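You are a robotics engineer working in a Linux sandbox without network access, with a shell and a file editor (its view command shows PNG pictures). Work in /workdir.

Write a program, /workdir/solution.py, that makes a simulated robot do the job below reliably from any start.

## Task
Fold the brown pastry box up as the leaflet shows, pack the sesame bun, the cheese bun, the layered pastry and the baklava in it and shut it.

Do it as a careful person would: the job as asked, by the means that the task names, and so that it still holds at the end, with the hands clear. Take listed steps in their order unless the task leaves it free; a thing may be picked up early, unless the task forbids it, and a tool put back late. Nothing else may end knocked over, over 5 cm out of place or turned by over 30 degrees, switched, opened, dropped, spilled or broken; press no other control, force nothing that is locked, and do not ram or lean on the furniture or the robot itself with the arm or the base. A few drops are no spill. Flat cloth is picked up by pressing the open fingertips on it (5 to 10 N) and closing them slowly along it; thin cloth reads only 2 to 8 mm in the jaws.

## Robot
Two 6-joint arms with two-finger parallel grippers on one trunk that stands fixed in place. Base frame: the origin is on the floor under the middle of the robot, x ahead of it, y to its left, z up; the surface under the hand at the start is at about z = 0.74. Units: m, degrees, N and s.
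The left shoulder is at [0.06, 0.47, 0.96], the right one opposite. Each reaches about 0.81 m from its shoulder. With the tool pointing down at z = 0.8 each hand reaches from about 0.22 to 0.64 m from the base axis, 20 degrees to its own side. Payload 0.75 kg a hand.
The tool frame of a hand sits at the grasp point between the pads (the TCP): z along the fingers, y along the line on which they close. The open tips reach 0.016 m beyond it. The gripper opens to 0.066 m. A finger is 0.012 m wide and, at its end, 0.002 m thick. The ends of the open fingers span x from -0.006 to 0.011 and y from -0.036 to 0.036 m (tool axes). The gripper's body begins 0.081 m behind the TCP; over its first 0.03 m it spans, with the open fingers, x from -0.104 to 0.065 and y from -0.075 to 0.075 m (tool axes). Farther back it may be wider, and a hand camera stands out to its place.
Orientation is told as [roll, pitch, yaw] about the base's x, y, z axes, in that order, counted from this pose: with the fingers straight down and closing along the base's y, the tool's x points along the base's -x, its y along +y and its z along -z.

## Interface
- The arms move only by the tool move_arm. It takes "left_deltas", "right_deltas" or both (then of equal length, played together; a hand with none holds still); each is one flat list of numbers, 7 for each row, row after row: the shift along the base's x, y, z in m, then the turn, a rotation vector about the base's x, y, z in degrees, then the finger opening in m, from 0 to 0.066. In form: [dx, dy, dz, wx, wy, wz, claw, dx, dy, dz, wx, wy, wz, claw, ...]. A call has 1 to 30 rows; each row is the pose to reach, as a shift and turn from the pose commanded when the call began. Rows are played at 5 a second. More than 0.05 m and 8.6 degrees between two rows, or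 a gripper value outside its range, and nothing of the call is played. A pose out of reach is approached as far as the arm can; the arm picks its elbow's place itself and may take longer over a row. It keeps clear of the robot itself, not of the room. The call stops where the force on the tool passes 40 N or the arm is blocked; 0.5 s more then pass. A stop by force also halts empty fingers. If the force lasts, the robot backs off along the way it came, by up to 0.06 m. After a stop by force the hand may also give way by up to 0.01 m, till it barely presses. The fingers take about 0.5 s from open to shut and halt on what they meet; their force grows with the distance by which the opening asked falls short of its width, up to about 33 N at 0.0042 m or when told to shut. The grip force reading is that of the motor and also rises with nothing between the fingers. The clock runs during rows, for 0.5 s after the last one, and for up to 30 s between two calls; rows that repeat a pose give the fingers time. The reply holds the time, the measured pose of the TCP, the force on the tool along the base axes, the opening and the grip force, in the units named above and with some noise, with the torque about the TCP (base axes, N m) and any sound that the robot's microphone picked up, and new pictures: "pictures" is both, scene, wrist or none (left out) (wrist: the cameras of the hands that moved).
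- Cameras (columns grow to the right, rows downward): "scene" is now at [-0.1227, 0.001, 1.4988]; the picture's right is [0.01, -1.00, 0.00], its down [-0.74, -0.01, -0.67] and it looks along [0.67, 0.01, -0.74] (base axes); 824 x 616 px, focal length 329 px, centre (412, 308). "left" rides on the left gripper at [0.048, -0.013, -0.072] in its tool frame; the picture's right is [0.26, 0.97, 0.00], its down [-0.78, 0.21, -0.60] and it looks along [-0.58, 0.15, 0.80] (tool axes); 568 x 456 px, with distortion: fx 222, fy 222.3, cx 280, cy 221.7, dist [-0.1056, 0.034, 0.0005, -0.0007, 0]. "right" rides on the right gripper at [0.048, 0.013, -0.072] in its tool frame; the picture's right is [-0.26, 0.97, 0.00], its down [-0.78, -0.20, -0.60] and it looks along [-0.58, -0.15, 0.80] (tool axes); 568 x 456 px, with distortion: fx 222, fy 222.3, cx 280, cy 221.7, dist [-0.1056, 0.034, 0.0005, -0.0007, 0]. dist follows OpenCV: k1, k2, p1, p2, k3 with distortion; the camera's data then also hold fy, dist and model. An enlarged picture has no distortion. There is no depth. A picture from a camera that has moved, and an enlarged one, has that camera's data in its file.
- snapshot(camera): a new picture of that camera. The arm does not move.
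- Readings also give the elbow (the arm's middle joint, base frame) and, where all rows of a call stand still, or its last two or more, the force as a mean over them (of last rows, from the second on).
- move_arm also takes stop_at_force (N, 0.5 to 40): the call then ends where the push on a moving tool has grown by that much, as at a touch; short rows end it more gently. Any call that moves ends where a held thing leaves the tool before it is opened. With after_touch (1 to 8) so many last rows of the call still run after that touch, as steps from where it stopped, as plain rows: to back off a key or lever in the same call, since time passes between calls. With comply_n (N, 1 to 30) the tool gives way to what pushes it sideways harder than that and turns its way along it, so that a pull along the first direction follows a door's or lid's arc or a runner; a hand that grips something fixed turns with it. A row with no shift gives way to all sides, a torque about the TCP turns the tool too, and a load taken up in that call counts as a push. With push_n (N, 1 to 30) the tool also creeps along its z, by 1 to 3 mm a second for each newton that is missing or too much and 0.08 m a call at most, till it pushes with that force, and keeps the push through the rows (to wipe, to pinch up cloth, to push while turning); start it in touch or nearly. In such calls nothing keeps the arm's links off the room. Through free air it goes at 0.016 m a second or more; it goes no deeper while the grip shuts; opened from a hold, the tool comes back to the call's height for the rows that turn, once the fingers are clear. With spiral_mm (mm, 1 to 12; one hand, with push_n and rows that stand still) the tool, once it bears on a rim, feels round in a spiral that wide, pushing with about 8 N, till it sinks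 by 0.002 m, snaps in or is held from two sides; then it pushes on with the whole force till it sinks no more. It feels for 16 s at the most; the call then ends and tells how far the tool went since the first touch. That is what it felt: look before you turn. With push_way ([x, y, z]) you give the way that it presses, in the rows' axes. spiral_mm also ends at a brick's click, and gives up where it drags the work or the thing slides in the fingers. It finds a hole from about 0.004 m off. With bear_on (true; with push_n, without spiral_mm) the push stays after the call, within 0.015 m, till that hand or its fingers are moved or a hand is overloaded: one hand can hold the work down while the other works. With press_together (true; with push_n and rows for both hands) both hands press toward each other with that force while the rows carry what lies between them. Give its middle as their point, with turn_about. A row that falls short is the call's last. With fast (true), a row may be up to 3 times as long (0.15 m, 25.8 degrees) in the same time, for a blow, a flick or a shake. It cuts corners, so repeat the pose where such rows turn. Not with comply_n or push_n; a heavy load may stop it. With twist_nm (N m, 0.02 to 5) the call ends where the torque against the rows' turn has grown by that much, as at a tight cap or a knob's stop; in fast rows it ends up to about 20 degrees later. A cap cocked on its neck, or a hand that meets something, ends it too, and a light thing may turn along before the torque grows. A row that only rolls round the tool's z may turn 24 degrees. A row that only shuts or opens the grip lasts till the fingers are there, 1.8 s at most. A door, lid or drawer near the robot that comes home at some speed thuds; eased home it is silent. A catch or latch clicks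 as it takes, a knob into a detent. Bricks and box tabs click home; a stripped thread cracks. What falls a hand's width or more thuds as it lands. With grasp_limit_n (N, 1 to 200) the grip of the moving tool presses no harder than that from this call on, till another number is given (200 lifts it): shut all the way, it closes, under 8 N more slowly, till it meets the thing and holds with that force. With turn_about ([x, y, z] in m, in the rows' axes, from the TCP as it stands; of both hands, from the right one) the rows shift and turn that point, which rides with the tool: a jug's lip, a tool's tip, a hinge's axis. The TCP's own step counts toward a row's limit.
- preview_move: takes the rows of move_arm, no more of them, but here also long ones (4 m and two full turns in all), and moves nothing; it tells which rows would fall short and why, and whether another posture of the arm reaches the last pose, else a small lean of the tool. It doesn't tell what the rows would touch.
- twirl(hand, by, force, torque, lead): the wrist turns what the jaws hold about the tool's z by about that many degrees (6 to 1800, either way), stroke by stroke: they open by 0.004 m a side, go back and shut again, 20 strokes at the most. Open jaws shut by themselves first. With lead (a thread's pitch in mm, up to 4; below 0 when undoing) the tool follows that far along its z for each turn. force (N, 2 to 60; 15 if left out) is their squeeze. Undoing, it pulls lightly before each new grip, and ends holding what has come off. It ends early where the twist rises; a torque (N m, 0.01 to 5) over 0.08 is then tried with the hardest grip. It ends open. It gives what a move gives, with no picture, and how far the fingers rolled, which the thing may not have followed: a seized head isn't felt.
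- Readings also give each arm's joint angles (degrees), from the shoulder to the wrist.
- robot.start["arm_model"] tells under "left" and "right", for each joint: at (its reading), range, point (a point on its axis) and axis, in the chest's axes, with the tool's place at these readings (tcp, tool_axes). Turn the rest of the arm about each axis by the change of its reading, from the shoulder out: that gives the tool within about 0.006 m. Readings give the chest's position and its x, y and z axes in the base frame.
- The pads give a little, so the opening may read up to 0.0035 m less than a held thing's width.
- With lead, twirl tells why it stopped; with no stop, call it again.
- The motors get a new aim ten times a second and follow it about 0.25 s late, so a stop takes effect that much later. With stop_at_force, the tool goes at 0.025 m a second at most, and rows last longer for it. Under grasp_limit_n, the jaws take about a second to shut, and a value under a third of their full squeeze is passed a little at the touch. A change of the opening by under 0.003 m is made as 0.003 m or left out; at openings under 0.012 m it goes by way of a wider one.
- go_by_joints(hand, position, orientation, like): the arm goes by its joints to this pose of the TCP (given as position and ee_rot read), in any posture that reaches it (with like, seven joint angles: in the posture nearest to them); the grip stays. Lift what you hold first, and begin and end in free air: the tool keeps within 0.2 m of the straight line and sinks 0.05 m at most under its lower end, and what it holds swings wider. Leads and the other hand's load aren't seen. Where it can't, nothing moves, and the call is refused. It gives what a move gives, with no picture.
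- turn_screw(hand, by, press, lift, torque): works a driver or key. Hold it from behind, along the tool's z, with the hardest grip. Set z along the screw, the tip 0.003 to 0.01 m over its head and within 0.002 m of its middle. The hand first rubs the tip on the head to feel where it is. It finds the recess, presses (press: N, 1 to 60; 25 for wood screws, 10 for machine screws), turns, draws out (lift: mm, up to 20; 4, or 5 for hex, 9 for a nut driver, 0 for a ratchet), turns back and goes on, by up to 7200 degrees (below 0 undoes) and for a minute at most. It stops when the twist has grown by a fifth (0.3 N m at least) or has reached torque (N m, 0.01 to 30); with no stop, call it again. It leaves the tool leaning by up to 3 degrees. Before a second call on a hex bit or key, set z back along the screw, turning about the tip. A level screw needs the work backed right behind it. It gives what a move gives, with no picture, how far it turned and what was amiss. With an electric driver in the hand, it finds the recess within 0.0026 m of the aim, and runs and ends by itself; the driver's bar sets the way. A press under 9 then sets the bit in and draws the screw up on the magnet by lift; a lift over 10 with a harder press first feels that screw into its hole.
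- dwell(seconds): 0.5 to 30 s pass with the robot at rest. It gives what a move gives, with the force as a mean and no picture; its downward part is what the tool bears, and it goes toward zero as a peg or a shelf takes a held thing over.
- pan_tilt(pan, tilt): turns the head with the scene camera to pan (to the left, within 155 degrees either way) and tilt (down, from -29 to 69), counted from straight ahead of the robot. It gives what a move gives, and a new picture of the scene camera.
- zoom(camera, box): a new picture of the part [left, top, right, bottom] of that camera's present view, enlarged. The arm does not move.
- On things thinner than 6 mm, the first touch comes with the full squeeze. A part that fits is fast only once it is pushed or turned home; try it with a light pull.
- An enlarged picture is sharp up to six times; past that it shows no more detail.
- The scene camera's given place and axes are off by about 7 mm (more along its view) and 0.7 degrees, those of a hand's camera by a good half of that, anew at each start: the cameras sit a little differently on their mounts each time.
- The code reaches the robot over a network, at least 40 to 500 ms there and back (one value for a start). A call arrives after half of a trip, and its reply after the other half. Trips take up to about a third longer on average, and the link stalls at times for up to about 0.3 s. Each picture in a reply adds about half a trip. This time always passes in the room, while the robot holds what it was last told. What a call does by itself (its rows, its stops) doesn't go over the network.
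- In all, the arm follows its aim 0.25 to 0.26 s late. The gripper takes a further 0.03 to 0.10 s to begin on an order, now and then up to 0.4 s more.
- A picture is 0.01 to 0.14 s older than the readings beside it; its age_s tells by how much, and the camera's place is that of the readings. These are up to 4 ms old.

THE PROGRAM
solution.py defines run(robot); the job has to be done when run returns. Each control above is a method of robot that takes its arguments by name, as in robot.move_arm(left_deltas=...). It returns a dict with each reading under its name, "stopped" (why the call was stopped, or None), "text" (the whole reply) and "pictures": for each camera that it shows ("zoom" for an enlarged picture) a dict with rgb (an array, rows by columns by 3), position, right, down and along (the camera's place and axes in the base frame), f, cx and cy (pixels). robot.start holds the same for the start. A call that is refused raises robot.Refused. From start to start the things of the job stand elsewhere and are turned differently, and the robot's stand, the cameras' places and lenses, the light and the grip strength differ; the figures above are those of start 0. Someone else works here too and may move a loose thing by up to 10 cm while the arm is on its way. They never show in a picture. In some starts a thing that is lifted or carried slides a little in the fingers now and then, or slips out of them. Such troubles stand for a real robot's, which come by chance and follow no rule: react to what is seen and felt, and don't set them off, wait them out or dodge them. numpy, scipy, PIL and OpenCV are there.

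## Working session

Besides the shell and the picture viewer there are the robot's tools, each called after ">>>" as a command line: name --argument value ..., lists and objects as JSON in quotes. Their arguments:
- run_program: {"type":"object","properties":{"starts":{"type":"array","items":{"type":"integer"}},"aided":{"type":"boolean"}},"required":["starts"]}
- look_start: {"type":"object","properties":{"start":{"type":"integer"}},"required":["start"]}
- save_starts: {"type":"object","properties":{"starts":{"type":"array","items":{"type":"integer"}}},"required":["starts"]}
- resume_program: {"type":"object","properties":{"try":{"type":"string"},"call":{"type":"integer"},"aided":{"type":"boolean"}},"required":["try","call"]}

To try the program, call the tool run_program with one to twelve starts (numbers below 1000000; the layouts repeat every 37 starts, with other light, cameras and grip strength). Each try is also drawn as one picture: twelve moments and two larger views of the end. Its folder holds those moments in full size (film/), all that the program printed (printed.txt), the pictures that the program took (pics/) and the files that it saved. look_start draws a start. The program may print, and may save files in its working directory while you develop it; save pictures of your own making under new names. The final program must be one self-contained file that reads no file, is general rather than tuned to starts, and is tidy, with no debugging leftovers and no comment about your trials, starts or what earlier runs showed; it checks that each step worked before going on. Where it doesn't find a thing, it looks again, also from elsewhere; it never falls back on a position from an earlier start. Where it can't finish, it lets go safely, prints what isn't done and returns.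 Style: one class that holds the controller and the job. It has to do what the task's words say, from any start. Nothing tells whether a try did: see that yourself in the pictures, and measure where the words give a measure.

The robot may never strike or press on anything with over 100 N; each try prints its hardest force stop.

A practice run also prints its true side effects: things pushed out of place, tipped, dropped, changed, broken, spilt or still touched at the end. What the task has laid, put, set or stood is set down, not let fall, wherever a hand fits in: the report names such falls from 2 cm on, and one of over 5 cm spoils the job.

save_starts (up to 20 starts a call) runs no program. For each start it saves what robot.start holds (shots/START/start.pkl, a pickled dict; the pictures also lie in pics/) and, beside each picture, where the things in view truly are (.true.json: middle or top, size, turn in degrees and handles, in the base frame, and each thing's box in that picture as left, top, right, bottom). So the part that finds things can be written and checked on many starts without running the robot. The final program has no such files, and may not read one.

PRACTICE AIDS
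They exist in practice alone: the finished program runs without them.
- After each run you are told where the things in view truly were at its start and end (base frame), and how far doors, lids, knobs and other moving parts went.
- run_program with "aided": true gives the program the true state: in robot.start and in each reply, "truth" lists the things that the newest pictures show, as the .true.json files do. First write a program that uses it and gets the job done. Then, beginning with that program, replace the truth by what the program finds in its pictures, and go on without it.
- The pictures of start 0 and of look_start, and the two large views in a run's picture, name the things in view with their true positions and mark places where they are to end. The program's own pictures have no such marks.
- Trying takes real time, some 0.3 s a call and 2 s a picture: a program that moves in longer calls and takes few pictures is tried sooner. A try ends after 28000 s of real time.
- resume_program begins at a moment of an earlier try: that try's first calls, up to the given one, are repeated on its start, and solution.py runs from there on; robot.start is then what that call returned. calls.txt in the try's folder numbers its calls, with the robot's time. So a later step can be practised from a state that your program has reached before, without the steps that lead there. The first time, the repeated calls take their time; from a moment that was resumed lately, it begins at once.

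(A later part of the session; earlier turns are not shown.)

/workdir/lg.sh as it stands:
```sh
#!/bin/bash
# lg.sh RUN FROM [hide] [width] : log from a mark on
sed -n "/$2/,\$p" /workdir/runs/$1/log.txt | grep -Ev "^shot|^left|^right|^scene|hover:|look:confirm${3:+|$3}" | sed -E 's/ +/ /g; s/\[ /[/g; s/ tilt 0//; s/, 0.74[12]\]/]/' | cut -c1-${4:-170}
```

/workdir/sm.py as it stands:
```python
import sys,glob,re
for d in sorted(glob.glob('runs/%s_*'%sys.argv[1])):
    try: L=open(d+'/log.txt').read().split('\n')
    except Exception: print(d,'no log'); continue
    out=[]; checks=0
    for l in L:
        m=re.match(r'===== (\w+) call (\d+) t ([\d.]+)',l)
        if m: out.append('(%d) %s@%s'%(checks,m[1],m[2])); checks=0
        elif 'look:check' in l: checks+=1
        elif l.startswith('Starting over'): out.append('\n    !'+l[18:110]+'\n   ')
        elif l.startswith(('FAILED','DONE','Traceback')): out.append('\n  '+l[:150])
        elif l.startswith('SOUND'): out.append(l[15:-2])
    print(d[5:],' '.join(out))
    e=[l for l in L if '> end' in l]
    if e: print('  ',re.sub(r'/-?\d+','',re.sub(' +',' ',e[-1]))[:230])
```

>>> run_program --starts '[75,53,56,42,55,46,54,41]' --aided true

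```text
start 75: the program ran to its end; ended at 376 s after 170 calls; force stops 0; side effects: none; picture: runs/082_start75/film.png
truly, at the start (base frame, m): brown pastry box middle [0.452, 0.129, 0.741], turned -12.0 degrees; sesame bun middle [0.425, -0.237, 0.759], turned -153.0 degrees; brown pastry box inside top [0.452, 0.131, 0.743], turned -12.0 degrees; cheese bun middle [0.399, -0.367, 0.759], turned -153.0 degrees; layered pastry middle [0.352, -0.274, 0.757], turned -153.0 degrees; baklava middle [0.472, -0.33, 0.756], turned -153.0 degrees; pastry pan middle [0.412, -0.302, 0.744], turned -153.0 degrees; brown pastry box left front ear middle [0.317, 0.038, 0.741], turned to -0.0 degrees (shut 90.0, open 0.0); brown pastry box left side middle [0.341, 0.153, 0.741], turned to 0.0 degrees (shut 90.0, open 0.0); brown pastry box front wall middle [0.427, 0.013, 0.741], turned to -0.0 degrees (shut 90.0, open 0.0); brown pastry box wall top middle [0.421, -0.016, 0.741], turned to -0.0 degrees (shut 90.0, open 0.0); brown pastry box inner wall middle [0.415, -0.045, 0.741], turned to -0.0 degrees (shut 90.0, open 0.0); brown pastry box left back ear middle [0.366, 0.268, 0.741], turned to 0.0 degrees (shut 90.0, open 0.0); brown pastry box right front ear middle [0.538, -0.01, 0.741], turned to -0.0 degrees (shut 90.0, open 0.0); brown pastry box right side middle [0.563, 0.105, 0.741], turned to 0.0 degrees (shut 90.0, open 0.0); brown pastry box back wall middle [0.477, 0.245, 0.741], turned to -0.0 degrees (shut 90.0, open 0.0)
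truly, at the end (base frame, m): brown pastry box middle [0.409, 0.169, 0.741], turned 0.0 degrees; sesame bun middle [0.425, -0.237, 0.759], turned -153.0 degrees; brown pastry box inside top [0.409, 0.171, 0.743], turned 0.0 degrees; cheese bun middle [0.399, -0.367, 0.759], turned -153.0 degrees; layered pastry middle [0.352, -0.274, 0.757], turned -153.0 degrees; baklava middle [0.472, -0.33, 0.756], turned -153.0 degrees; brown pastry box lid flap middle [0.407, 0.508, 0.751], turned to 0.1 degrees (shut 90.0, open 0.0); brown pastry box left lid wing middle [0.305, 0.403, 0.748], turned to 1.4 degrees (shut 90.0, open 0.0); brown pastry box lid middle [0.407, 0.4, 0.747], turned to -1.4 degrees (shut 90.0, open 0.0); brown pastry box left back ear middle [0.297, 0.286, 0.752], turned to 0.4 degrees (shut 90.0, open 0.0); brown pastry box right lid wing middle [0.51, 0.404, 0.747], turned to 0.1 degrees (shut 90.0, open 0.0); pastry pan middle [0.412, -0.302, 0.744], turned -153.0 degrees; brown pastry box back wall middle [0.408, 0.287, 0.743], turned to 3.2 degrees (shut 90.0, open 0.0); brown pastry box right back ear middle [0.514, 0.281, 0.767], turned to -37.3 degrees (shut 90.0, open 0.0)
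truly, parts that move: brown pastry box left front ear turns from 90 (shut) to 0 (open) degrees: -0 at the start, -0 to 0.6 on the way, 0.4 at the end; brown pastry box left side turns from 90 (shut) to 0 (open) degrees: 0 at the start, 0 to 49.9 on the way, 22 at the end; brown pastry box front wall turns from 90 (shut) to 0 (open) degrees: -0 at the start, -0 to 2.2 on the way, 0.2 at the end; brown pastry box wall top turns from 90 (shut) to 0 (open) degrees: -0 at the start, -0.2 to -0 on the way, -0.2 at the end; brown pastry box inner wall turns from 90 (shut) to 0 (open) degrees: -0 at the start, -0 to 0.1 on the way, 0 at the end; brown pastry box left back ear turns from 90 (shut) to 0 (open) degrees: 0 at the start, 0 to 0.4 on the way, 0.4 at the end; brown pastry box right front ear turns from 90 (shut) to 0 (open) degrees: -0 at the start, -78.9 to -0 on the way, -37.7 at the end; brown pastry box right side turns from 90 (shut) to 0 (open) degrees: 0 at the start, 0 to 161.4 on the way, 85.9 at the end

start 53: the program ran to its end; ended at 1006 s after 392 calls; force stops 0; side effects: none; picture: runs/082_start53/film.png
truly, at the start (base frame, m): brown pastry box middle [0.282, 0.054, 0.741], turned 11.0 degrees; sesame bun middle [0.353, -0.289, 0.759], turned -114.0 degrees; brown pastry box inside top [0.282, 0.055, 0.743], turned 11.0 degrees; cheese bun middle [0.415, -0.405, 0.759], turned -114.0 degrees; layered pastry middle [0.32, -0.364, 0.757], turned -114.0 degrees; baklava middle [0.448, -0.33, 0.756], turned -114.0 degrees; brown pastry box front wall middle [0.304, -0.063, 0.741], turned to -0.0 degrees (shut 90.0, open 0.0); brown pastry box wall top middle [0.309, -0.092, 0.741], turned to -0.0 degrees (shut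 90.0, open 0.0); brown pastry box inner wall middle [0.315, -0.121, 0.741], turned to -0.0 degrees (shut 90.0, open 0.0); brown pastry box left front ear middle [0.192, -0.083, 0.741], turned to -0.0 degrees (shut 90.0, open 0.0); brown pastry box right front ear middle [0.415, -0.041, 0.741], turned to -0.0 degrees (shut 90.0, open 0.0); brown pastry box left side middle [0.171, 0.033, 0.741], turned to 0.0 degrees (shut 90.0, open 0.0); brown pastry box right side middle [0.393, 0.074, 0.741], turned to 0.0 degrees (shut 90.0, open 0.0); brown pastry box back wall middle [0.26, 0.17, 0.741], turned to -0.0 degrees (shut 90.0, open 0.0); brown pastry box left back ear middle [0.149, 0.148, 0.741], turned to 0.0 degrees (shut 90.0, open 0.0); brown pastry box right back ear middle [0.371, 0.19, 0.741], turned to 0.0 degrees (shut 90.0, open 0.0)
truly, at the end (base frame, m): brown pastry box middle [0.343, 0.101, 0.741], turned -2.0 degrees; brown pastry box inside top [0.343, 0.103, 0.743], turned -2.0 degrees; pastry pan middle [0.387, -0.343, 0.744], turned -115.0 degrees; red napkin middle [0.529, 0.625, 0.761], its own corners [[0.513, 0.625, 0.751], [0.618, 0.63, 0.741], [0.481, 0.562, 0.752], [0.424, 0.611, 0.741]], 18% lying open; brown pastry box left back ear middle [0.289, 0.192, 0.768], turned to 89.5 degrees (shut 90.0, open 0.0); brown pastry box back wall middle [0.346, 0.194, 0.768], turned to 87.6 degrees (shut 90.0, open 0.0); brown pastry box right back ear middle [0.403, 0.188, 0.768], turned to 89.5 degrees (shut 90.0, open 0.0)
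truly, parts that move: brown pastry box front wall turns from 90 (shut) to 0 (open) degrees: -0 at the start, -1.6 to 90.4 on the way, 89.5 at the end; brown pastry box wall top turns from 90 (shut) to 0 (open) degrees: -0 at the start, -0.1 to 95 on the way, 94.8 at the end; brown pastry box inner wall turns from 90 (shut) to 0 (open) degrees: -0 at the start, -0 to 109.5 on the way, 84.4 at the end; brown pastry box left front ear turns from 90 (shut) to 0 (open) degrees: -0 at the start, -77.3 to 152.9 on the way, 89.6 at the end; brown pastry box right front ear turns from 90 (shut) to 0 (open) degrees: -0 at the start, -78.9 to 152 on the way, 89.6 at the end; brown pastry box left side turns from 90 (shut) to 0 (open) degrees: 0 at the start, 0 to 160.7 on the way, 89.7 at the end; brown pastry box right side turns from 90 (shut) to 0 (open) degrees: 0 at the start, 0 to 161.3 on the way, 89.9 at the end; brown pastry box back wall turns from 90 (shut) to 0 (open) degrees: -0 at the start, -0.1 to 87.6 on the way, 87.6 at the end

start 56: the program ran to its end; ended at 1051 s after 411 calls; force stops 0; side effects: none; picture: runs/082_start56/film.png
truly, at the start (base frame, m): brown pastry box middle [0.419, 0.117, 0.741], turned 35.0 degrees; sesame bun middle [0.539, -0.251, 0.759], turned 135.0 degrees; brown pastry box inside top [0.418, 0.119, 0.743], turned 35.0 degrees; cheese bun middle [0.407, -0.267, 0.759], turned 135.0 degrees; layered pastry middle [0.481, -0.193, 0.757], turned 135.0 degrees; baklava middle [0.465, -0.325, 0.756], turned 135.0 degrees; brown pastry box left side middle [0.325, 0.053, 0.741], turned to 0.0 degrees (shut 90.0, open 0.0); brown pastry box left front ear middle [0.392, -0.044, 0.741], turned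 to -0.0 degrees (shut 90.0, open 0.0); brown pastry box left back ear middle [0.259, 0.15, 0.741], turned to 0.0 degrees (shut 90.0, open 0.0); brown pastry box front wall middle [0.486, 0.02, 0.741], turned to -0.0 degrees (shut 90.0, open 0.0); brown pastry box back wall middle [0.352, 0.215, 0.741], turned to -0.0 degrees (shut 90.0, open 0.0); brown pastry box wall top middle [0.503, -0.005, 0.741], turned to -0.0 degrees (shut 90.0, open 0.0); brown pastry box inner wall middle [0.519, -0.029, 0.741], turned to -0.0 degrees (shut 90.0, open 0.0); brown pastry box right side middle [0.512, 0.181, 0.741], turned to -0.0 degrees (shut 90.0, open 0.0); brown pastry box right front ear middle [0.578, 0.084, 0.741], turned to -0.0 degrees (shut 90.0, open 0.0); pastry pan middle [0.473, -0.259, 0.744], turned 135.0 degrees
truly, at the end (base frame, m): brown pastry box middle [0.345, 0.102, 0.741], turned 0.0 degrees; brown pastry box inside top [0.345, 0.104, 0.743], turned 0.0 degrees; brown pastry box back wall middle [0.346, 0.195, 0.768], turned to 87.5 degrees (shut 90.0, open 0.0); brown pastry box left back ear middle [0.289, 0.191, 0.768], turned to 89.5 degrees (shut 90.0, open 0.0); pastry pan middle [0.473, -0.259, 0.744], turned 135.0 degrees; brown pastry box right back ear middle [0.403, 0.191, 0.768], turned to 89.5 degrees (shut 90.0, open 0.0)
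truly, parts that move: brown pastry box left side turns from 90 (shut) to 0 (open) degrees: 0 at the start, 0 to 160.7 on the way, 89.9 at the end; brown pastry box left front ear turns from 90 (shut) to 0 (open) degrees: -0 at the start, -77.3 to 151.3 on the way, 89.6 at the end; brown pastry box left back ear turns from 90 (shut) to 0 (open) degrees: 0 at the start, -77.3 to 154.4 on the way, 89.5 at the end; brown pastry box front wall turns from 90 (shut) to 0 (open) degrees: -0 at the start, -1.8 to 90.4 on the way, 89.5 at the end; brown pastry box back wall turns from 90 (shut) to 0 (open) degrees: -0 at the start, -0.2 to 87.5 on the way, 87.5 at the end; brown pastry box wall top turns from 90 (shut) to 0 (open) degrees: -0 at the start, -0.1 to 95.1 on the way, 92.9 at the end; brown pastry box inner wall turns from 90 (shut) to 0 (open) degrees: -0 at the start, -0 to 109.3 on the way, 86.4 at the end; brown pastry box right side turns from 90 (shut) to 0 (open) degrees: -0 at the start, -0 to 161.3 on the way, 90 at the end

start 42: the program ran to its end; ended at 1043 s after 362 calls; force stops 1, the hardest at 40 N; side effects: none; picture: runs/082_start42/film.png
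truly, at the start (base frame, m): brown pastry box middle [0.357, 0.152, 0.741], turned 4.0 degrees; sesame bun middle [0.457, -0.235, 0.759], turned -149.0 degrees; brown pastry box inside top [0.356, 0.154, 0.743], turned 4.0 degrees; cheese bun middle [0.441, -0.366, 0.759], turned -149.0 degrees; layered pastry middle [0.387, -0.277, 0.757], turned -149.0 degrees; baklava middle [0.511, -0.323, 0.756], turned -149.0 degrees; pastry pan middle [0.449, -0.3, 0.744], turned -149.0 degrees; brown pastry box left front ear middle [0.251, 0.028, 0.741], turned to -0.0 degrees (shut 90.0, open 0.0); brown pastry box front wall middle [0.364, 0.034, 0.741], turned to -0.0 degrees (shut 90.0, open 0.0); brown pastry box wall top middle [0.366, 0.005, 0.741], turned to -0.0 degrees (shut 90.0, open 0.0); brown pastry box inner wall middle [0.368, -0.025, 0.741], turned to -0.0 degrees (shut 90.0, open 0.0); brown pastry box left side middle [0.244, 0.145, 0.741], turned to 0.0 degrees (shut 90.0, open 0.0); brown pastry box right front ear middle [0.477, 0.043, 0.741], turned to -0.0 degrees (shut 90.0, open 0.0); brown pastry box right side middle [0.469, 0.16, 0.741], turned to 0.0 degrees (shut 90.0, open 0.0); brown pastry box left back ear middle [0.236, 0.262, 0.741], turned to 0.0 degrees (shut 90.0, open 0.0); brown pastry box back wall middle [0.349, 0.27, 0.741], turned to -0.0 degrees (shut 90.0, open 0.0)
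truly, at the end (base frame, m): brown pastry box middle [0.368, 0.155, 0.741], turned 0.0 degrees; sesame bun middle [0.457, -0.235, 0.759], turned -149.0 degrees; brown pastry box inside top [0.368, 0.157, 0.743], turned 0.0 degrees; cheese bun middle [0.441, -0.366, 0.759], turned -149.0 degrees; layered pastry middle [0.387, -0.277, 0.757], turned -149.0 degrees; baklava middle [0.511, -0.323, 0.756], turned -149.0 degrees; brown pastry box lid flap middle [0.369, 0.286, 0.966], turned to -40.8 degrees (shut 90.0, open 0.0); brown pastry box lid middle [0.369, 0.28, 0.862], turned to 54.4 degrees (shut 90.0, open 0.0); brown pastry box left lid wing middle [0.287, 0.259, 0.864], turned to 89.9 degrees (shut 90.0, open 0.0); brown pastry box right lid wing middle [0.456, 0.259, 0.864], turned to 74.0 degrees (shut 90.0, open 0.0); brown pastry box back wall middle [0.369, 0.267, 0.759], turned to 40.2 degrees (shut 90.0, open 0.0); brown pastry box left back ear middle [0.312, 0.244, 0.768], turned to 88.3 degrees (shut 90.0, open 0.0); pastry pan middle [0.449, -0.3, 0.744], turned -149.0 degrees; brown pastry box right back ear middle [0.426, 0.245, 0.768], turned to 85.6 degrees (shut 90.0, open 0.0); red napkin middle [0.579, 0.675, 0.761], its own corners [[0.563, 0.675, 0.751], [0.668, 0.68, 0.741], [0.531, 0.612, 0.752], [0.474, 0.661, 0.741]], 18% lying open
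truly, parts that move: brown pastry box left front ear turns from 90 (shut) to 0 (open) degrees: -0 at the start, -78.9 to 150.2 on the way, 89.6 at the end; brown pastry box front wall turns from 90 (shut) to 0 (open) degrees: -0 at the start, -2.1 to 90.5 on the way, 89.5 at the end; brown pastry box wall top turns from 90 (shut) to 0 (open) degrees: -0 at the start, -0.1 to 95 on the way, 90.5 at the end; brown pastry box inner wall turns from 90 (shut) to 0 (open) degrees: -0 at the start, -0 to 109.6 on the way, 88.8 at the end; brown pastry box left side turns from 90 (shut) to 0 (open) degrees: 0 at the start, 0 to 161.7 on the way, 90.1 at the end; brown pastry box right front ear turns from 90 (shut) to 0 (open) degrees: -0 at the start, -78.9 to 152.8 on the way, 89.6 at the end; brown pastry box right side turns from 90 (shut) to 0 (open) degrees: 0 at the start, 0 to 161.3 on the way, 89.3 at the end; brown pastry box left back ear turns from 90 (shut) to 0 (open) degrees: 0 at the start, -78.9 to 154.9 on the way, 88.3 at the end

start 55: the program ran to its end; ended at 1020 s after 386 calls; force stops 0; side effects: none; picture: runs/082_start55/film.png
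truly, at the start (base frame, m): brown pastry box middle [0.267, 0.122, 0.741], turned -8.0 degrees; sesame bun middle [0.444, -0.15, 0.759], turned -117.0 degrees; brown pastry box inside top [0.267, 0.124, 0.743], turned -8.0 degrees; cheese bun middle [0.499, -0.27, 0.759], turned -117.0 degrees; layered pastry middle [0.407, -0.224, 0.757], turned -117.0 degrees; baklava middle [0.536, -0.197, 0.756], turned -117.0 degrees; brown pastry box right side middle [0.379, 0.106, 0.741], turned to -0.0 degrees (shut 90.0, open 0.0); brown pastry box right front ear middle [0.362, -0.011, 0.741], turned to -0.0 degrees (shut 90.0, open 0.0); brown pastry box front wall middle [0.25, 0.005, 0.741], turned to -0.0 degrees (shut 90.0, open 0.0); brown pastry box wall top middle [0.245, -0.025, 0.741], turned to -0.0 degrees (shut 90.0, open 0.0); brown pastry box right back ear middle [0.396, 0.222, 0.741], turned to 0.0 degrees (shut 90.0, open 0.0); pastry pan middle [0.472, -0.21, 0.744], turned -117.0 degrees; brown pastry box inner wall middle [0.241, -0.054, 0.741], turned to -0.0 degrees (shut 90.0, open 0.0); brown pastry box back wall middle [0.284, 0.239, 0.741], turned to -0.0 degrees (shut 90.0, open 0.0); brown pastry box left back ear middle [0.172, 0.255, 0.741], turned to 0.0 degrees (shut 90.0, open 0.0); brown pastry box right lid wing middle [0.402, 0.339, 0.741], turned to 0.0 degrees (shut 90.0, open 0.0)
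truly, at the end (base frame, m): brown pastry box middle [0.363, 0.103, 0.742], turned -1.0 degrees; brown pastry box inside top [0.363, 0.104, 0.743], turned -1.0 degrees; brown pastry box left back ear middle [0.307, 0.192, 0.768], turned to 89.5 degrees (shut 90.0, open 0.0); brown pastry box back wall middle [0.364, 0.196, 0.768], turned to 87.6 degrees (shut 90.0, open 0.0); brown pastry box right back ear middle [0.421, 0.191, 0.768], turned to 89.5 degrees (shut 90.0, open 0.0); red napkin middle [0.579, 0.725, 0.761], its own corners [[0.563, 0.724, 0.751], [0.668, 0.73, 0.741], [0.531, 0.662, 0.752], [0.474, 0.711, 0.741]], 18% lying open
truly, parts that move: brown pastry box right side turns from 90 (shut) to 0 (open) degrees: -0 at the start, -0 to 161.2 on the way, 90 at the end; brown pastry box right front ear turns from 90 (shut) to 0 (open) degrees: -0 at the start, -78.9 to 151.1 on the way, 89.6 at the end; brown pastry box front wall turns from 90 (shut) to 0 (open) degrees: -0 at the start, -1.1 to 90.5 on the way, 89.5 at the end; brown pastry box wall top turns from 90 (shut) to 0 (open) degrees: -0 at the start, -0.1 to 95.1 on the way, 94.9 at the end; brown pastry box right back ear turns from 90 (shut) to 0 (open) degrees: 0 at the start, -78.9 to 153.2 on the way, 89.5 at the end; brown pastry box inner wall turns from 90 (shut) to 0 (open) degrees: -0 at the start, -0 to 109.5 on the way, 84.3 at the end; brown pastry box back wall turns from 90 (shut) to 0 (open) degrees: -0 at the start, -0 to 87.6 on the way, 87.6 at the end; brown pastry box left back ear turns from 90 (shut) to 0 (open) degrees: 0 at the start, -77.6 to 150.7 on the way, 89.5 at the end

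start 46: the program ran to its end; ended at 1017 s after 389 calls; force stops 0; side effects: none; picture: runs/082_start46/film.png
truly, at the start (base frame, m): brown pastry box middle [0.442, 0.266, 0.741], turned 16.0 degrees; sesame bun middle [0.525, -0.134, 0.759], turned 146.0 degrees; brown pastry box inside top [0.442, 0.268, 0.743], turned 16.0 degrees; cheese bun middle [0.399, -0.174, 0.759], turned 146.0 degrees; layered pastry middle [0.458, -0.088, 0.757], turned 146.0 degrees; baklava middle [0.466, -0.22, 0.756], turned 146.0 degrees; pastry pan middle [0.462, -0.154, 0.744], turned 146.0 degrees; brown pastry box left front ear middle [0.365, 0.122, 0.741], turned to -0.0 degrees (shut 90.0, open 0.0); brown pastry box left side middle [0.333, 0.236, 0.741], turned to 0.0 degrees (shut 90.0, open 0.0); brown pastry box front wall middle [0.474, 0.153, 0.741], turned to -0.0 degrees (shut 90.0, open 0.0); brown pastry box wall top middle [0.482, 0.124, 0.741], turned to -0.0 degrees (shut 90.0, open 0.0); brown pastry box inner wall middle [0.49, 0.095, 0.741], turned to -0.0 degrees (shut 90.0, open 0.0); brown pastry box left back ear middle [0.301, 0.349, 0.741], turned to 0.0 degrees (shut 90.0, open 0.0); brown pastry box right front ear middle [0.583, 0.184, 0.741], turned to -0.0 degrees (shut 90.0, open 0.0); brown pastry box back wall middle [0.41, 0.38, 0.741], turned to -0.0 degrees (shut 90.0, open 0.0); brown pastry box right side middle [0.551, 0.297, 0.741], turned to 0.0 degrees (shut 90.0, open 0.0)
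truly, at the end (base frame, m): brown pastry box middle [0.351, 0.106, 0.741], turned -1.0 degrees; brown pastry box inside top [0.351, 0.108, 0.743], turned -1.0 degrees; brown pastry box left back ear middle [0.296, 0.195, 0.768], turned to 89.5 degrees (shut 90.0, open 0.0); brown pastry box back wall middle [0.353, 0.199, 0.768], turned to 87.6 degrees (shut 90.0, open 0.0); brown pastry box right back ear middle [0.41, 0.194, 0.768], turned to 89.5 degrees (shut 90.0, open 0.0)
truly, parts that move: brown pastry box left front ear turns from 90 (shut) to 0 (open) degrees: -0 at the start, -78.4 to 150.8 on the way, 89.6 at the end; brown pastry box left side turns from 90 (shut) to 0 (open) degrees: 0 at the start, 0 to 161 on the way, 89.8 at the end; brown pastry box front wall turns from 90 (shut) to 0 (open) degrees: -0 at the start, -1.5 to 90.5 on the way, 89.5 at the end; brown pastry box wall top turns from 90 (shut) to 0 (open) degrees: -0 at the start, -0.1 to 95 on the way, 94.8 at the end; brown pastry box inner wall turns from 90 (shut) to 0 (open) degrees: -0 at the start, -0 to 102.9 on the way, 84.4 at the end; brown pastry box left back ear turns from 90 (shut) to 0 (open) degrees: 0 at the start, -78.3 to 153.6 on the way, 89.5 at the end; brown pastry box right front ear turns from 90 (shut) to 0 (open) degrees: -0 at the start, -78.9 to 150.5 on the way, 89.6 at the end; brown pastry box back wall turns from 90 (shut) to 0 (open) degrees: -0 at the start, -0 to 87.6 on the way, 87.6 at the end

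start 54: the program ran to its end; ended at 1070 s after 386 calls; force stops 0; side effects: none; picture: runs/082_start54/film.png
truly, at the start (base frame, m): brown pastry box middle [0.344, 0.017, 0.741], turned -29.0 degrees; sesame bun middle [0.369, -0.236, 0.759], turned -122.0 degrees; brown pastry box inside top [0.345, 0.019, 0.743], turned -29.0 degrees; cheese bun middle [0.414, -0.361, 0.759], turned -122.0 degrees; layered pastry middle [0.325, -0.306, 0.757], turned -122.0 degrees; baklava middle [0.457, -0.291, 0.756], turned -122.0 degrees; brown pastry box front wall middle [0.286, -0.086, 0.741], turned to -0.0 degrees (shut 90.0, open 0.0); brown pastry box left side middle [0.245, 0.072, 0.741], turned to -0.0 degrees (shut 90.0, open 0.0); brown pastry box wall top middle [0.272, -0.112, 0.741], turned to -0.0 degrees (shut 90.0, open 0.0); brown pastry box left front ear middle [0.188, -0.03, 0.741], turned to -0.0 degrees (shut 90.0, open 0.0); brown pastry box inner wall middle [0.258, -0.138, 0.741], turned to 0.0 degrees (shut 90.0, open 0.0); pastry pan middle [0.391, -0.299, 0.744], turned -122.0 degrees; brown pastry box right side middle [0.443, -0.038, 0.741], turned to -0.0 degrees (shut 90.0, open 0.0); brown pastry box right front ear middle [0.385, -0.14, 0.741], turned to -0.0 degrees (shut 90.0, open 0.0); brown pastry box back wall middle [0.402, 0.121, 0.741], turned to -0.0 degrees (shut 90.0, open 0.0); brown pastry box left back ear middle [0.302, 0.175, 0.741], turned to 0.0 degrees (shut 90.0, open 0.0)
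truly, at the end (base frame, m): brown pastry box middle [0.353, 0.103, 0.741], turned 0.0 degrees; brown pastry box inside top [0.353, 0.105, 0.743], turned 0.0 degrees; pastry pan middle [0.391, -0.299, 0.744], turned -122.0 degrees; brown pastry box left back ear middle [0.296, 0.192, 0.768], turned to 89.5 degrees (shut 90.0, open 0.0); brown pastry box back wall middle [0.353, 0.196, 0.768], turned to 87.7 degrees (shut 90.0, open 0.0); red napkin middle [0.629, 0.625, 0.761], its own corners [[0.613, 0.625, 0.751], [0.718, 0.63, 0.741], [0.581, 0.562, 0.752], [0.524, 0.611, 0.741]], 18% lying open; brown pastry box right back ear middle [0.41, 0.191, 0.768], turned to 89.5 degrees (shut 90.0, open 0.0)
truly, parts that move: brown pastry box front wall turns from 90 (shut) to 0 (open) degrees: -0 at the start, -2.6 to 90.4 on the way, 89.5 at the end; brown pastry box left side turns from 90 (shut) to 0 (open) degrees: -0 at the start, -0 to 160.5 on the way, 89.8 at the end; brown pastry box wall top turns from 90 (shut) to 0 (open) degrees: -0 at the start, -0.1 to 95 on the way, 93.9 at the end; brown pastry box left front ear turns from 90 (shut) to 0 (open) degrees: -0 at the start, -76.8 to 152.4 on the way, 89.6 at the end; brown pastry box inner wall turns from 90 (shut) to 0 (open) degrees: 0 at the start, 0 to 109.2 on the way, 85.3 at the end; brown pastry box right side turns from 90 (shut) to 0 (open) degrees: -0 at the start, -0 to 161.3 on the way, 89.9 at the end; brown pastry box right front ear turns from 90 (shut) to 0 (open) degrees: -0 at the start, -78.9 to 149.6 on the way, 89.6 at the end; brown pastry box back wall turns from 90 (shut) to 0 (open) degrees: -0 at the start, -0 to 87.7 on the way, 87.7 at the end

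start 41: the program ran to its end; ended at 1022 s after 390 calls; force stops 0; side effects: none; picture: runs/082_start41/film.png
truly, at the start (base frame, m): brown pastry box middle [0.313, 0.151, 0.741], turned -29.0 degrees; sesame bun middle [0.359, -0.138, 0.759], turned -91.0 degrees; brown pastry box inside top [0.314, 0.152, 0.743], turned -29.0 degrees; cheese bun middle [0.463, -0.22, 0.759], turned -91.0 degrees; layered pastry middle [0.359, -0.22, 0.757], turned -91.0 degrees; baklava middle [0.463, -0.138, 0.756], turned -91.0 degrees; pastry pan middle [0.411, -0.179, 0.744], turned -91.0 degrees; brown pastry box front wall middle [0.256, 0.047, 0.741], turned to -0.0 degrees (shut 90.0, open 0.0); brown pastry box wall top middle [0.242, 0.021, 0.741], turned to -0.0 degrees (shut 90.0, open 0.0); brown pastry box right front ear middle [0.355, -0.007, 0.741], turned to -0.0 degrees (shut 90.0, open 0.0); brown pastry box inner wall middle [0.227, -0.005, 0.741], turned to 0.0 degrees (shut 90.0, open 0.0); brown pastry box left front ear middle [0.158, 0.103, 0.741], turned to -0.0 degrees (shut 90.0, open 0.0); brown pastry box right side middle [0.412, 0.096, 0.741], turned to 0.0 degrees (shut 90.0, open 0.0); brown pastry box left side middle [0.214, 0.205, 0.741], turned to -0.0 degrees (shut 90.0, open 0.0); brown pastry box back wall middle [0.371, 0.254, 0.741], turned to -0.0 degrees (shut 90.0, open 0.0); brown pastry box right back ear middle [0.469, 0.199, 0.741], turned to 0.0 degrees (shut 90.0, open 0.0)
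truly, at the end (base frame, m): brown pastry box middle [0.353, 0.096, 0.741], turned -1.0 degrees; brown pastry box inside top [0.353, 0.098, 0.743], turned -1.0 degrees; brown pastry box left back ear middle [0.298, 0.186, 0.768], turned to 89.5 degrees (shut 90.0, open 0.0); brown pastry box back wall middle [0.355, 0.189, 0.768], turned to 87.5 degrees (shut 90.0, open 0.0); brown pastry box right back ear middle [0.412, 0.184, 0.768], turned to 89.5 degrees (shut 90.0, open 0.0)
truly, parts that move: brown pastry box front wall turns from 90 (shut) to 0 (open) degrees: -0 at the start, -2.1 to 90.4 on the way, 89.5 at the end; brown pastry box wall top turns from 90 (shut) to 0 (open) degrees: -0 at the start, -0.1 to 95.1 on the way, 90.7 at the end; brown pastry box right front ear turns from 90 (shut) to 0 (open) degrees: -0 at the start, -78.9 to 150.6 on the way, 89.6 at the end; brown pastry box inner wall turns from 90 (shut) to 0 (open) degrees: 0 at the start, 0 to 108.7 on the way, 88.6 at the end; brown pastry box left front ear turns from 90 (shut) to 0 (open) degrees: -0 at the start, -75.9 to 151 on the way, 89.6 at the end; brown pastry box right side turns from 90 (shut) to 0 (open) degrees: 0 at the start, 0 to 161.2 on the way, 90.1 at the end; brown pastry box left side turns from 90 (shut) to 0 (open) degrees: -0 at the start, -0 to 160.2 on the way, 89.5 at the end; brown pastry box back wall turns from 90 (shut) to 0 (open) degrees: -0 at the start, -0.1 to 87.5 on the way, 87.5 at the end
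```

```bash
cd /workdir; python3 sm.py 082 | head -70
```

```text
082_start41 (0) s0@0 (0) s1@19 (3) s2@101 (4) s3@142 click, click (4) s4@214 (3) s5@245 (4) s6@278 (1) s7@289 (5) s8@370 (1) end@389 
  DONE t 1013.8
    > end [390] true [0.353, 0.096, 0.741] -1.0 tilt 0 est-true [-6.3 3.8] -1.0 fw=89.5? top=90.7? in=88.6? bw=88 lid=91? flap=88? S+=90? S-=90? W+=89? W-=89? E+f=90? E+b=90 E-f=90? E-b=90
082_start42 (0) s0@0 (0) s1@19 
    !the arm was stopped: stopped in row 17 (left hand): the force on the tool passed its limit a
    (3) s2@125 (4) s3@166 click, click (4) s4@240 (3) s5@271 
    !the left hand cannot go to [0.5 0.2 0.9].
    
    !the left hand cannot go to [0.5 0.2 0.9].
    
    !the left hand cannot go to [0.5 0.2 0.9].
    
    !the left hand cannot go to [0.5 0.2 0.9].
    
    !the left hand cannot go to [0.5 0.2 0.9].
    
  FAILED folding the wings a wing does not stay folded
    > end [362] true [0.368, 0.155, 0.741] 0.0 tilt 0 est-true [-1.2 3.2] -0.1 fw=89.5? top=90.5? in=88.8? bw=40 lid=54 flap=-41 S+=89? S-=90? W+=74 W-=90 E+f=90? E+b=86 E-f=90? E-b=88
082_start46 (0) s0@0 (0) s1@19 (3) s2@112 (4) s3@153 click, click (3) s4@209 (3) s5@240 (4) s6@273 (1) s7@284 (5) s8@369 (1) end@388 
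  DONE t 1009.1
    > end [389] true [0.351, 0.106, 0.741] -1.0 tilt 0 est-true [-4.1 -3.2] -1.1 fw=89.5? top=94.8? in=84.4? bw=88 lid=93? flap=87? S+=90? S-=90? W+=90? W-=89? E+f=90? E+b=90 E-f=90? E-b=90
082_start53 (0) s0@0 (0) s1@19 (3) s2@110 (4) s3@160 click, click (3) s4@214 (3) s5@245 (4) s6@278 (1) s7@289 (5) s8@372 (1) end@391 
  DONE t 998.0
    > end [392] true [0.343, 0.101, 0.741] -2.0 tilt 0 est-true [-0.5 -0.4] -1.5 fw=89.5? top=94.8? in=84.4? bw=88 lid=92? flap=87? S+=90? S-=90? W+=89? W-=89? E+f=90? E+b=90 E-f=90? E-b=90
082_start54 (0) s0@0 (0) s1@19 (3) s2@112 (4) s3@153 click, click (3) s4@207 (3) s5@239 (4) s6@272 (1) s7@283 (5) s8@366 (1) end@385 
  DONE t 1061.6
    > end [386] true [0.353, 0.103, 0.741] 0.0 tilt 0 est-true [-2.4 -4.2] -0.2 fw=89.5? top=93.9? in=85.3? bw=88 lid=93? flap=87? S+=90? S-=90? W+=89? W-=89? E+f=90? E+b=90 E-f=90? E-b=90
082_start55 (0) s0@0 (0) s1@21 (3) s2@112 (4) s3@153 click, click (3) s4@207 (3) s5@240 (4) s6@273 (1) s7@284 (5) s8@366 (1) end@385 
  DONE t 1011.4
    > end [386] true [0.363, 0.103, 0.742] -1.0 tilt 0 est-true [-4.4 -2.2] -0.6 fw=89.5? top=94.9? in=84.3? bw=88 lid=92? flap=88? S+=90? S-=90? W+=88? W-=89? E+f=90? E+b=90 E-f=90? E-b=90
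082_start56 (0) s0@0 (0) s1@19 (3) s2@123 (4) s3@164 click, click (3) s4@218 (3) s5@249 (4) s6@282 (1) s7@293 
    !the bun is no longer where it was.
    (6) s8@391 (1) end@410 
  DONE t 1043.0
    > end [411] true [0.345, 0.102, 0.741] 0.0 tilt 0 est-true [ 2.7 -0.8] -0.2 fw=89.5? top=92.9? in=86.4? bw=88 lid=92? flap=88? S+=90? S-=90? W+=89? W-=90? E+f=90? E+b=90 E-f=90? E-b=90
082_start75 (0) s0@0 (0) s1@19 
    !the box is not in sight.
    
    !the box is not in sight.
    
    !the box is not in sight.
    
    !the left hand has met something on its way down.
    
  FAILED raising the sides a side does not stay up
    > end [170] true [0.409, 0.169, 0.741] 0.0 tilt 0 est-true [-6. -3.] 0.2 bw=3 lid=-1 S+=86? S-=22? W-=1 E+f=-38? E+b=-37 E-f=0?
```

```bash
cd /workdir; cp -r src src_v082; ./lg.sh 082_start75 's1 call' 'press_down|let_go|SETTLE' 175 | head -60
```

```text
===== s1 call 19 t 66.6
 bring_to [355. 170. 0.] from [445.5 125.8 -12.2]
[28] drag:1125 l B [-202. 193.9 3.2] err [0.4 0.3 0.2] F [4.1 -0.9 3.4] g 0.0 q [26 15 141 -1 22 58]
[28] drag:1125 r B [-114.7 -145.1 3.4] err [-1.7 -0.5 0.4] F [-3.1 -6.2 7. ] g 0.0 q [62 52 65 3 61 54]
 > look:bring_to [30] true [0.371, 0.171] -3.0 est-true [-7.1 -3.3] -2.9 q 0.99 
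 > look:raise_side [36] true [0.371, 0.172] -3.0 est-true [-6.7 -3.4] -2.8 q 0.98 
[39] pry:1224 l B [140.3 6.3 0.3] err [0.3 1.3 0.1] F [18.2 0.2 -0.5] g 66.1 q [34 51 67 4 67 119]
[39] pry:1224 r B [-14. -41.9 3.2] err [4.4 -1. -0.8] F [-12.9 -8.6 24.9] g 0.0 q [59 61 54 26 37 46]
[40] pry:1232 l B [112.2 -5.1 30.3] err [-15.6 -11.4 -4.5] F [5.3 -2.6 -2.3] g 65.9 q [37 46 72 4 70 119]
[40] pry:1232 r B [-14.8 -41.2 3.2] err [3.5 -0.3 -0.8] F [-1.3 -4.3 26.3] g 0.0 q [59 61 54 26 37 46]
[41] pry:1235 l B [153. 7.5 49.1] err [1. 2.5 -1.2] F [-4.6 2.7 1.2] g 65.9 q [33 48 63 3 75 119]
 > look:pry [44] true [0.369, 0.172] -2.0 est-true [-6.5 -2.7] -1.9 q 0.98 S+=10/10
[47] pry:1224 l B [138.3 6.6 1.1] err [0.4 1.6 0.9] F [23. 1.3 1.5] g 66.1 q [34 50 69 4 67 120]
[47] pry:1224 r B [-13.5 -42. 3.2] err [3.7 -0.8 -0.9] F [-14.6 -9.9 29. ] g 0.0 q [59 61 54 26 37 46]
[48] pry:1232 l B [118.3 7.2 34.6] err [-1.6 0.6 1.8] F [9.4 -0.7 -0.8] g 65.9 q [35 43 75 4 67 121]
[48] pry:1232 r B [-13.7 -41.5 3.2] err [3.5 -0.2 -0.8] F [-3.1 -6.4 27. ] g 0.0 q [59 61 55 26 36 46]
[50] raise_side:1270 l B [42.2 19.9 17.8] err [-2.7 -5.1 2. ] F [7.6 -1.5 20.1] g 19.8 q [38 37 92 4 56 121]
[51] raise_side:1271 l B [95.8 23.1 47.3] err [-1.8 -1.9 1.2] F [-4.3 2.3 0.8] g 19.4 q [34 41 78 3 67 119]
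 > look:check [54] true [0.369, 0.171] -2.0 est-true [-7.2 -3.3] -1.8 q 0.91 S+=93/94 E+f=-43/-43 E+b=-43/-43
 bring_to [400. 165. 0.] from [361.8 167.7 -1.8]
[58] grip_wall:1131 l B [83.4 -0.4 40.1] err [-0.2 -0.4 0.1] F [-0.7 0.3 3.9] g 1.9 q [38 39 83 -1 57 126]
[59] lead:1143 l B [122. 0.5 40. ] err [0.2 -0.3 -0. ] F [-5.6 2.5 1.8] g 1.9 q [36 45 72 -1 62 125]
[60] release_wall:1134 l B [84. -0.4 39.7] err [0.4 -0.3 -0.3] F [-4.7 2.9 1.1] g 25.9 q [36 45 72 -1 62 125]
 > look:bring_to [63] true [0.402, 0.168] 0.0 est-true [-6.7 -3.5] 0.0 q 0.90 S+=89/94 E+f=-43/-43 E+b=-43/-43
 > look:crease_by_tipping [69] true [0.402, 0.168] 0.0 est-true [-6.2 -2.6] 0.0 q 0.87 S+=89/94 E+f=-43/-43 E+b=-43/-43
[74] grip_wall:1131 l B [85.1 51.7 39.3] err [1.4 1.7 -0.7] F [2.8 -0.9 2.8] g 2.2 q [32 40 82 -1 57 -59]
STOPPED stopped in row 10 (left hand): the held thing left the tool; the commanded pose is now the measured one []
[76] crease_by_tipping:1205 l B [-7.6 50. 154.6] err [-0.4 -0. 0.1] F [1.8 -2.2 -2.1] g 0.0 q [58 7 129 -79 41 28]
[77] crease_by_tipping:1206 l B [59.2 51.4 95.1] err [-0.4 1.4 -0.7] F [-3.8 2.9 -0.4] g 0.0 q [39 22 104 -21 38 -38]
[78] crease_by_tipping:1207 r B [-109.1 -81.3 90.7] err [3.2 9.5 15.9] F [3.1 5.5 -1.5] g 0.0 q [64 37 83 22 29 140]
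[79] crease_by_tipping:1208 l B [83.1 48.9 41. ] err [-0.4 -1.1 1. ] F [-3.8 1.6 1.1] g 0.0 q [32 39 82 -1 57 -59]
[80] release_wall:1134 l B [83.6 48.4 40.8] err [0. -1.6 0.8] F [-1.4 0.1 1.1] g 25.9 q [32 40 82 -1 57 -59]
 > look:check [87] true [0.414, 0.17] 1.0 est-true [-6.6 -3.4] 0.5 q 0.76 S+=83?/94 S-=9?/9 W-=1/0 E+f=-40?/-43 E+b=-40/-43 E-f=0?/2
 bring_to [400. 165. 0.] from [407.4 166.6 0.5]
Starting over, as the box is not in sight.
 > look:take_stock [100] true [0.41, 0.168] 0.0 est-true [-6. -3.2] -0.0 q 0.78 S+=83?/94 S-=9?/8 W-=1/0 E+f=-40?/-43 E+b=-40/-43 E-f=0?/3
 bring_to [400. 165. 0.] from [404. 164.8 -0. ]
Starting over, as the box is not in sight.
 > look:take_stock [112] true [0.404, 0.162] 0.0 est-true [-6.5 -3.6] -0.4 q 0.79 S+=83?/94 S-=9?/7 W-=1/0 E+f=-40?/-43 E+b=-40/-43 E-f=1?/4
 bring_to [400. 165. 0.] from [397.5 158.4 -0.4]
Starting over, as the box is not in sight.
 > look:take_stock [125] true [0.4, 0.159] -1.0 est-true [-6.2 -3. ] -0.9 q 0.77 S+=83?/94 S-=9?/7 W-=1/0 E+f=-40?/-43 E+b=-40/-43 E-f=1?/4 E-b=0/1
 bring_to [400. 165. 0.] from [393.8 156. -0.9]
Starting over, as the left hand has met something on its way down.
 > look:take_stock [132] true [0.401, 0.157] -1.0 est-true [-6. -2.9] -0.9 q 0.77 S+=84/94 S-=9/7 W-=1/0 E+f=-38/-43 E+b=-37/-43 E-f=1/4 E-b=0/1
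 bring_to [400. 165. 0.] from [395. 154.1 -0.9]
[136] grip_wall:1131 l B [81. 0.4 40.7] err [-2.1 0.4 0.7] F [-0.2 1. 4.6] g 2.1 q [37 45 72 -1 63 126]
[137] lead:1143 l B [87. 13.6 40.6] err [-0.4 1.4 0.6] F [5.4 -3.4 -1.6] g 1.9 q [36 44 73 -1 62 125]
[138] release_wall:1134 l B [83.1 2.3 39.7] err [0.1 2.3 -0.3] F [5.3 -5.2 -2.4] g 25.9 q [35 44 73 -1 62 125]
 > look:bring_to [141] true [0.401, 0.168] 1.0 est-true [-6.7 -3.1] 0.6 q 0.84 S+=89/94 S-=9/7 W-=1/0 E+f=-38/-43 E+b=-37/-43 E-f=1?/4 E-b=0/1
 > look:crease_by_tipping [149] true [0.401, 0.167, 0.748] 1.0 tilt 4 est-true [5.1 3.5] 0.4 q 0.48 S+=89/94 S-=4/7 W-=1?/0 E+f=-38/-43 E+b=-37/-43 E-f=1/4 E-b=0/1
[156] grip_wall:1131 l B [77.6 49.3 37.3] err [-6.3 -0.8 -2.7] F [-3.5 0.4 0.4] g 2.1 q [31 41 81 -1 59 -60]
[157] crease_by_tipping:1205 l B [-7.7 48.6 153.5] err [-0.6 -1.4 -0.9] F [3.5 -6.6 -3.7] g 1.9 q [56 8 128 -80 39 28]
[158] crease_by_tipping:1206 l B [54.8 49.4 93.5] err [-4.8 -0.6 -2.3] F [-5.8 2.2 -0.7] g 2.1 q [38 23 103 -20 39 -40]
[159] crease_by_tipping:1207 r B [-118.8 -94.9 78.3] err [4.3 0.8 3.5] F [2.2 5.4 -1.7] g 0.0 q [63 38 84 22 29 139]
[160] crease_by_tipping:1208 l B [84. 50.5 40.7] err [0.5 0.5 0.7] F [-4.3 2.3 0.5] g 1.9 q [30 40 80 -1 58 -60]
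[161] release_wall:1134 l B [84.4 49.9 40.8] err [0.8 -0.1 0.8] F [-3.7 3.3 1.6] g 25.9 q [30 41 80 -1 58 -60]
 > look:check [169] true [0.409, 0.169] 0.0 est-true [-6. -3.] 0.2 q 0.65 bw=3/0 lid=-1/0 S+=86?/94 S-=22?/20 W-=1/0 E+f=-38?/-43 E+b=-37/-43 E-f=0?/4
FAILED raising the sides a side does not stay up
 > end [170] true [0.409, 0.169] 0.0 est-true [-6. -3.] 0.2 bw=3/0 lid=-1/0 S+=86?/94 S-=22?/20 W-=1/0 E+f=-38?/-43 E+b=-37/-43 E-f=0?/4
```

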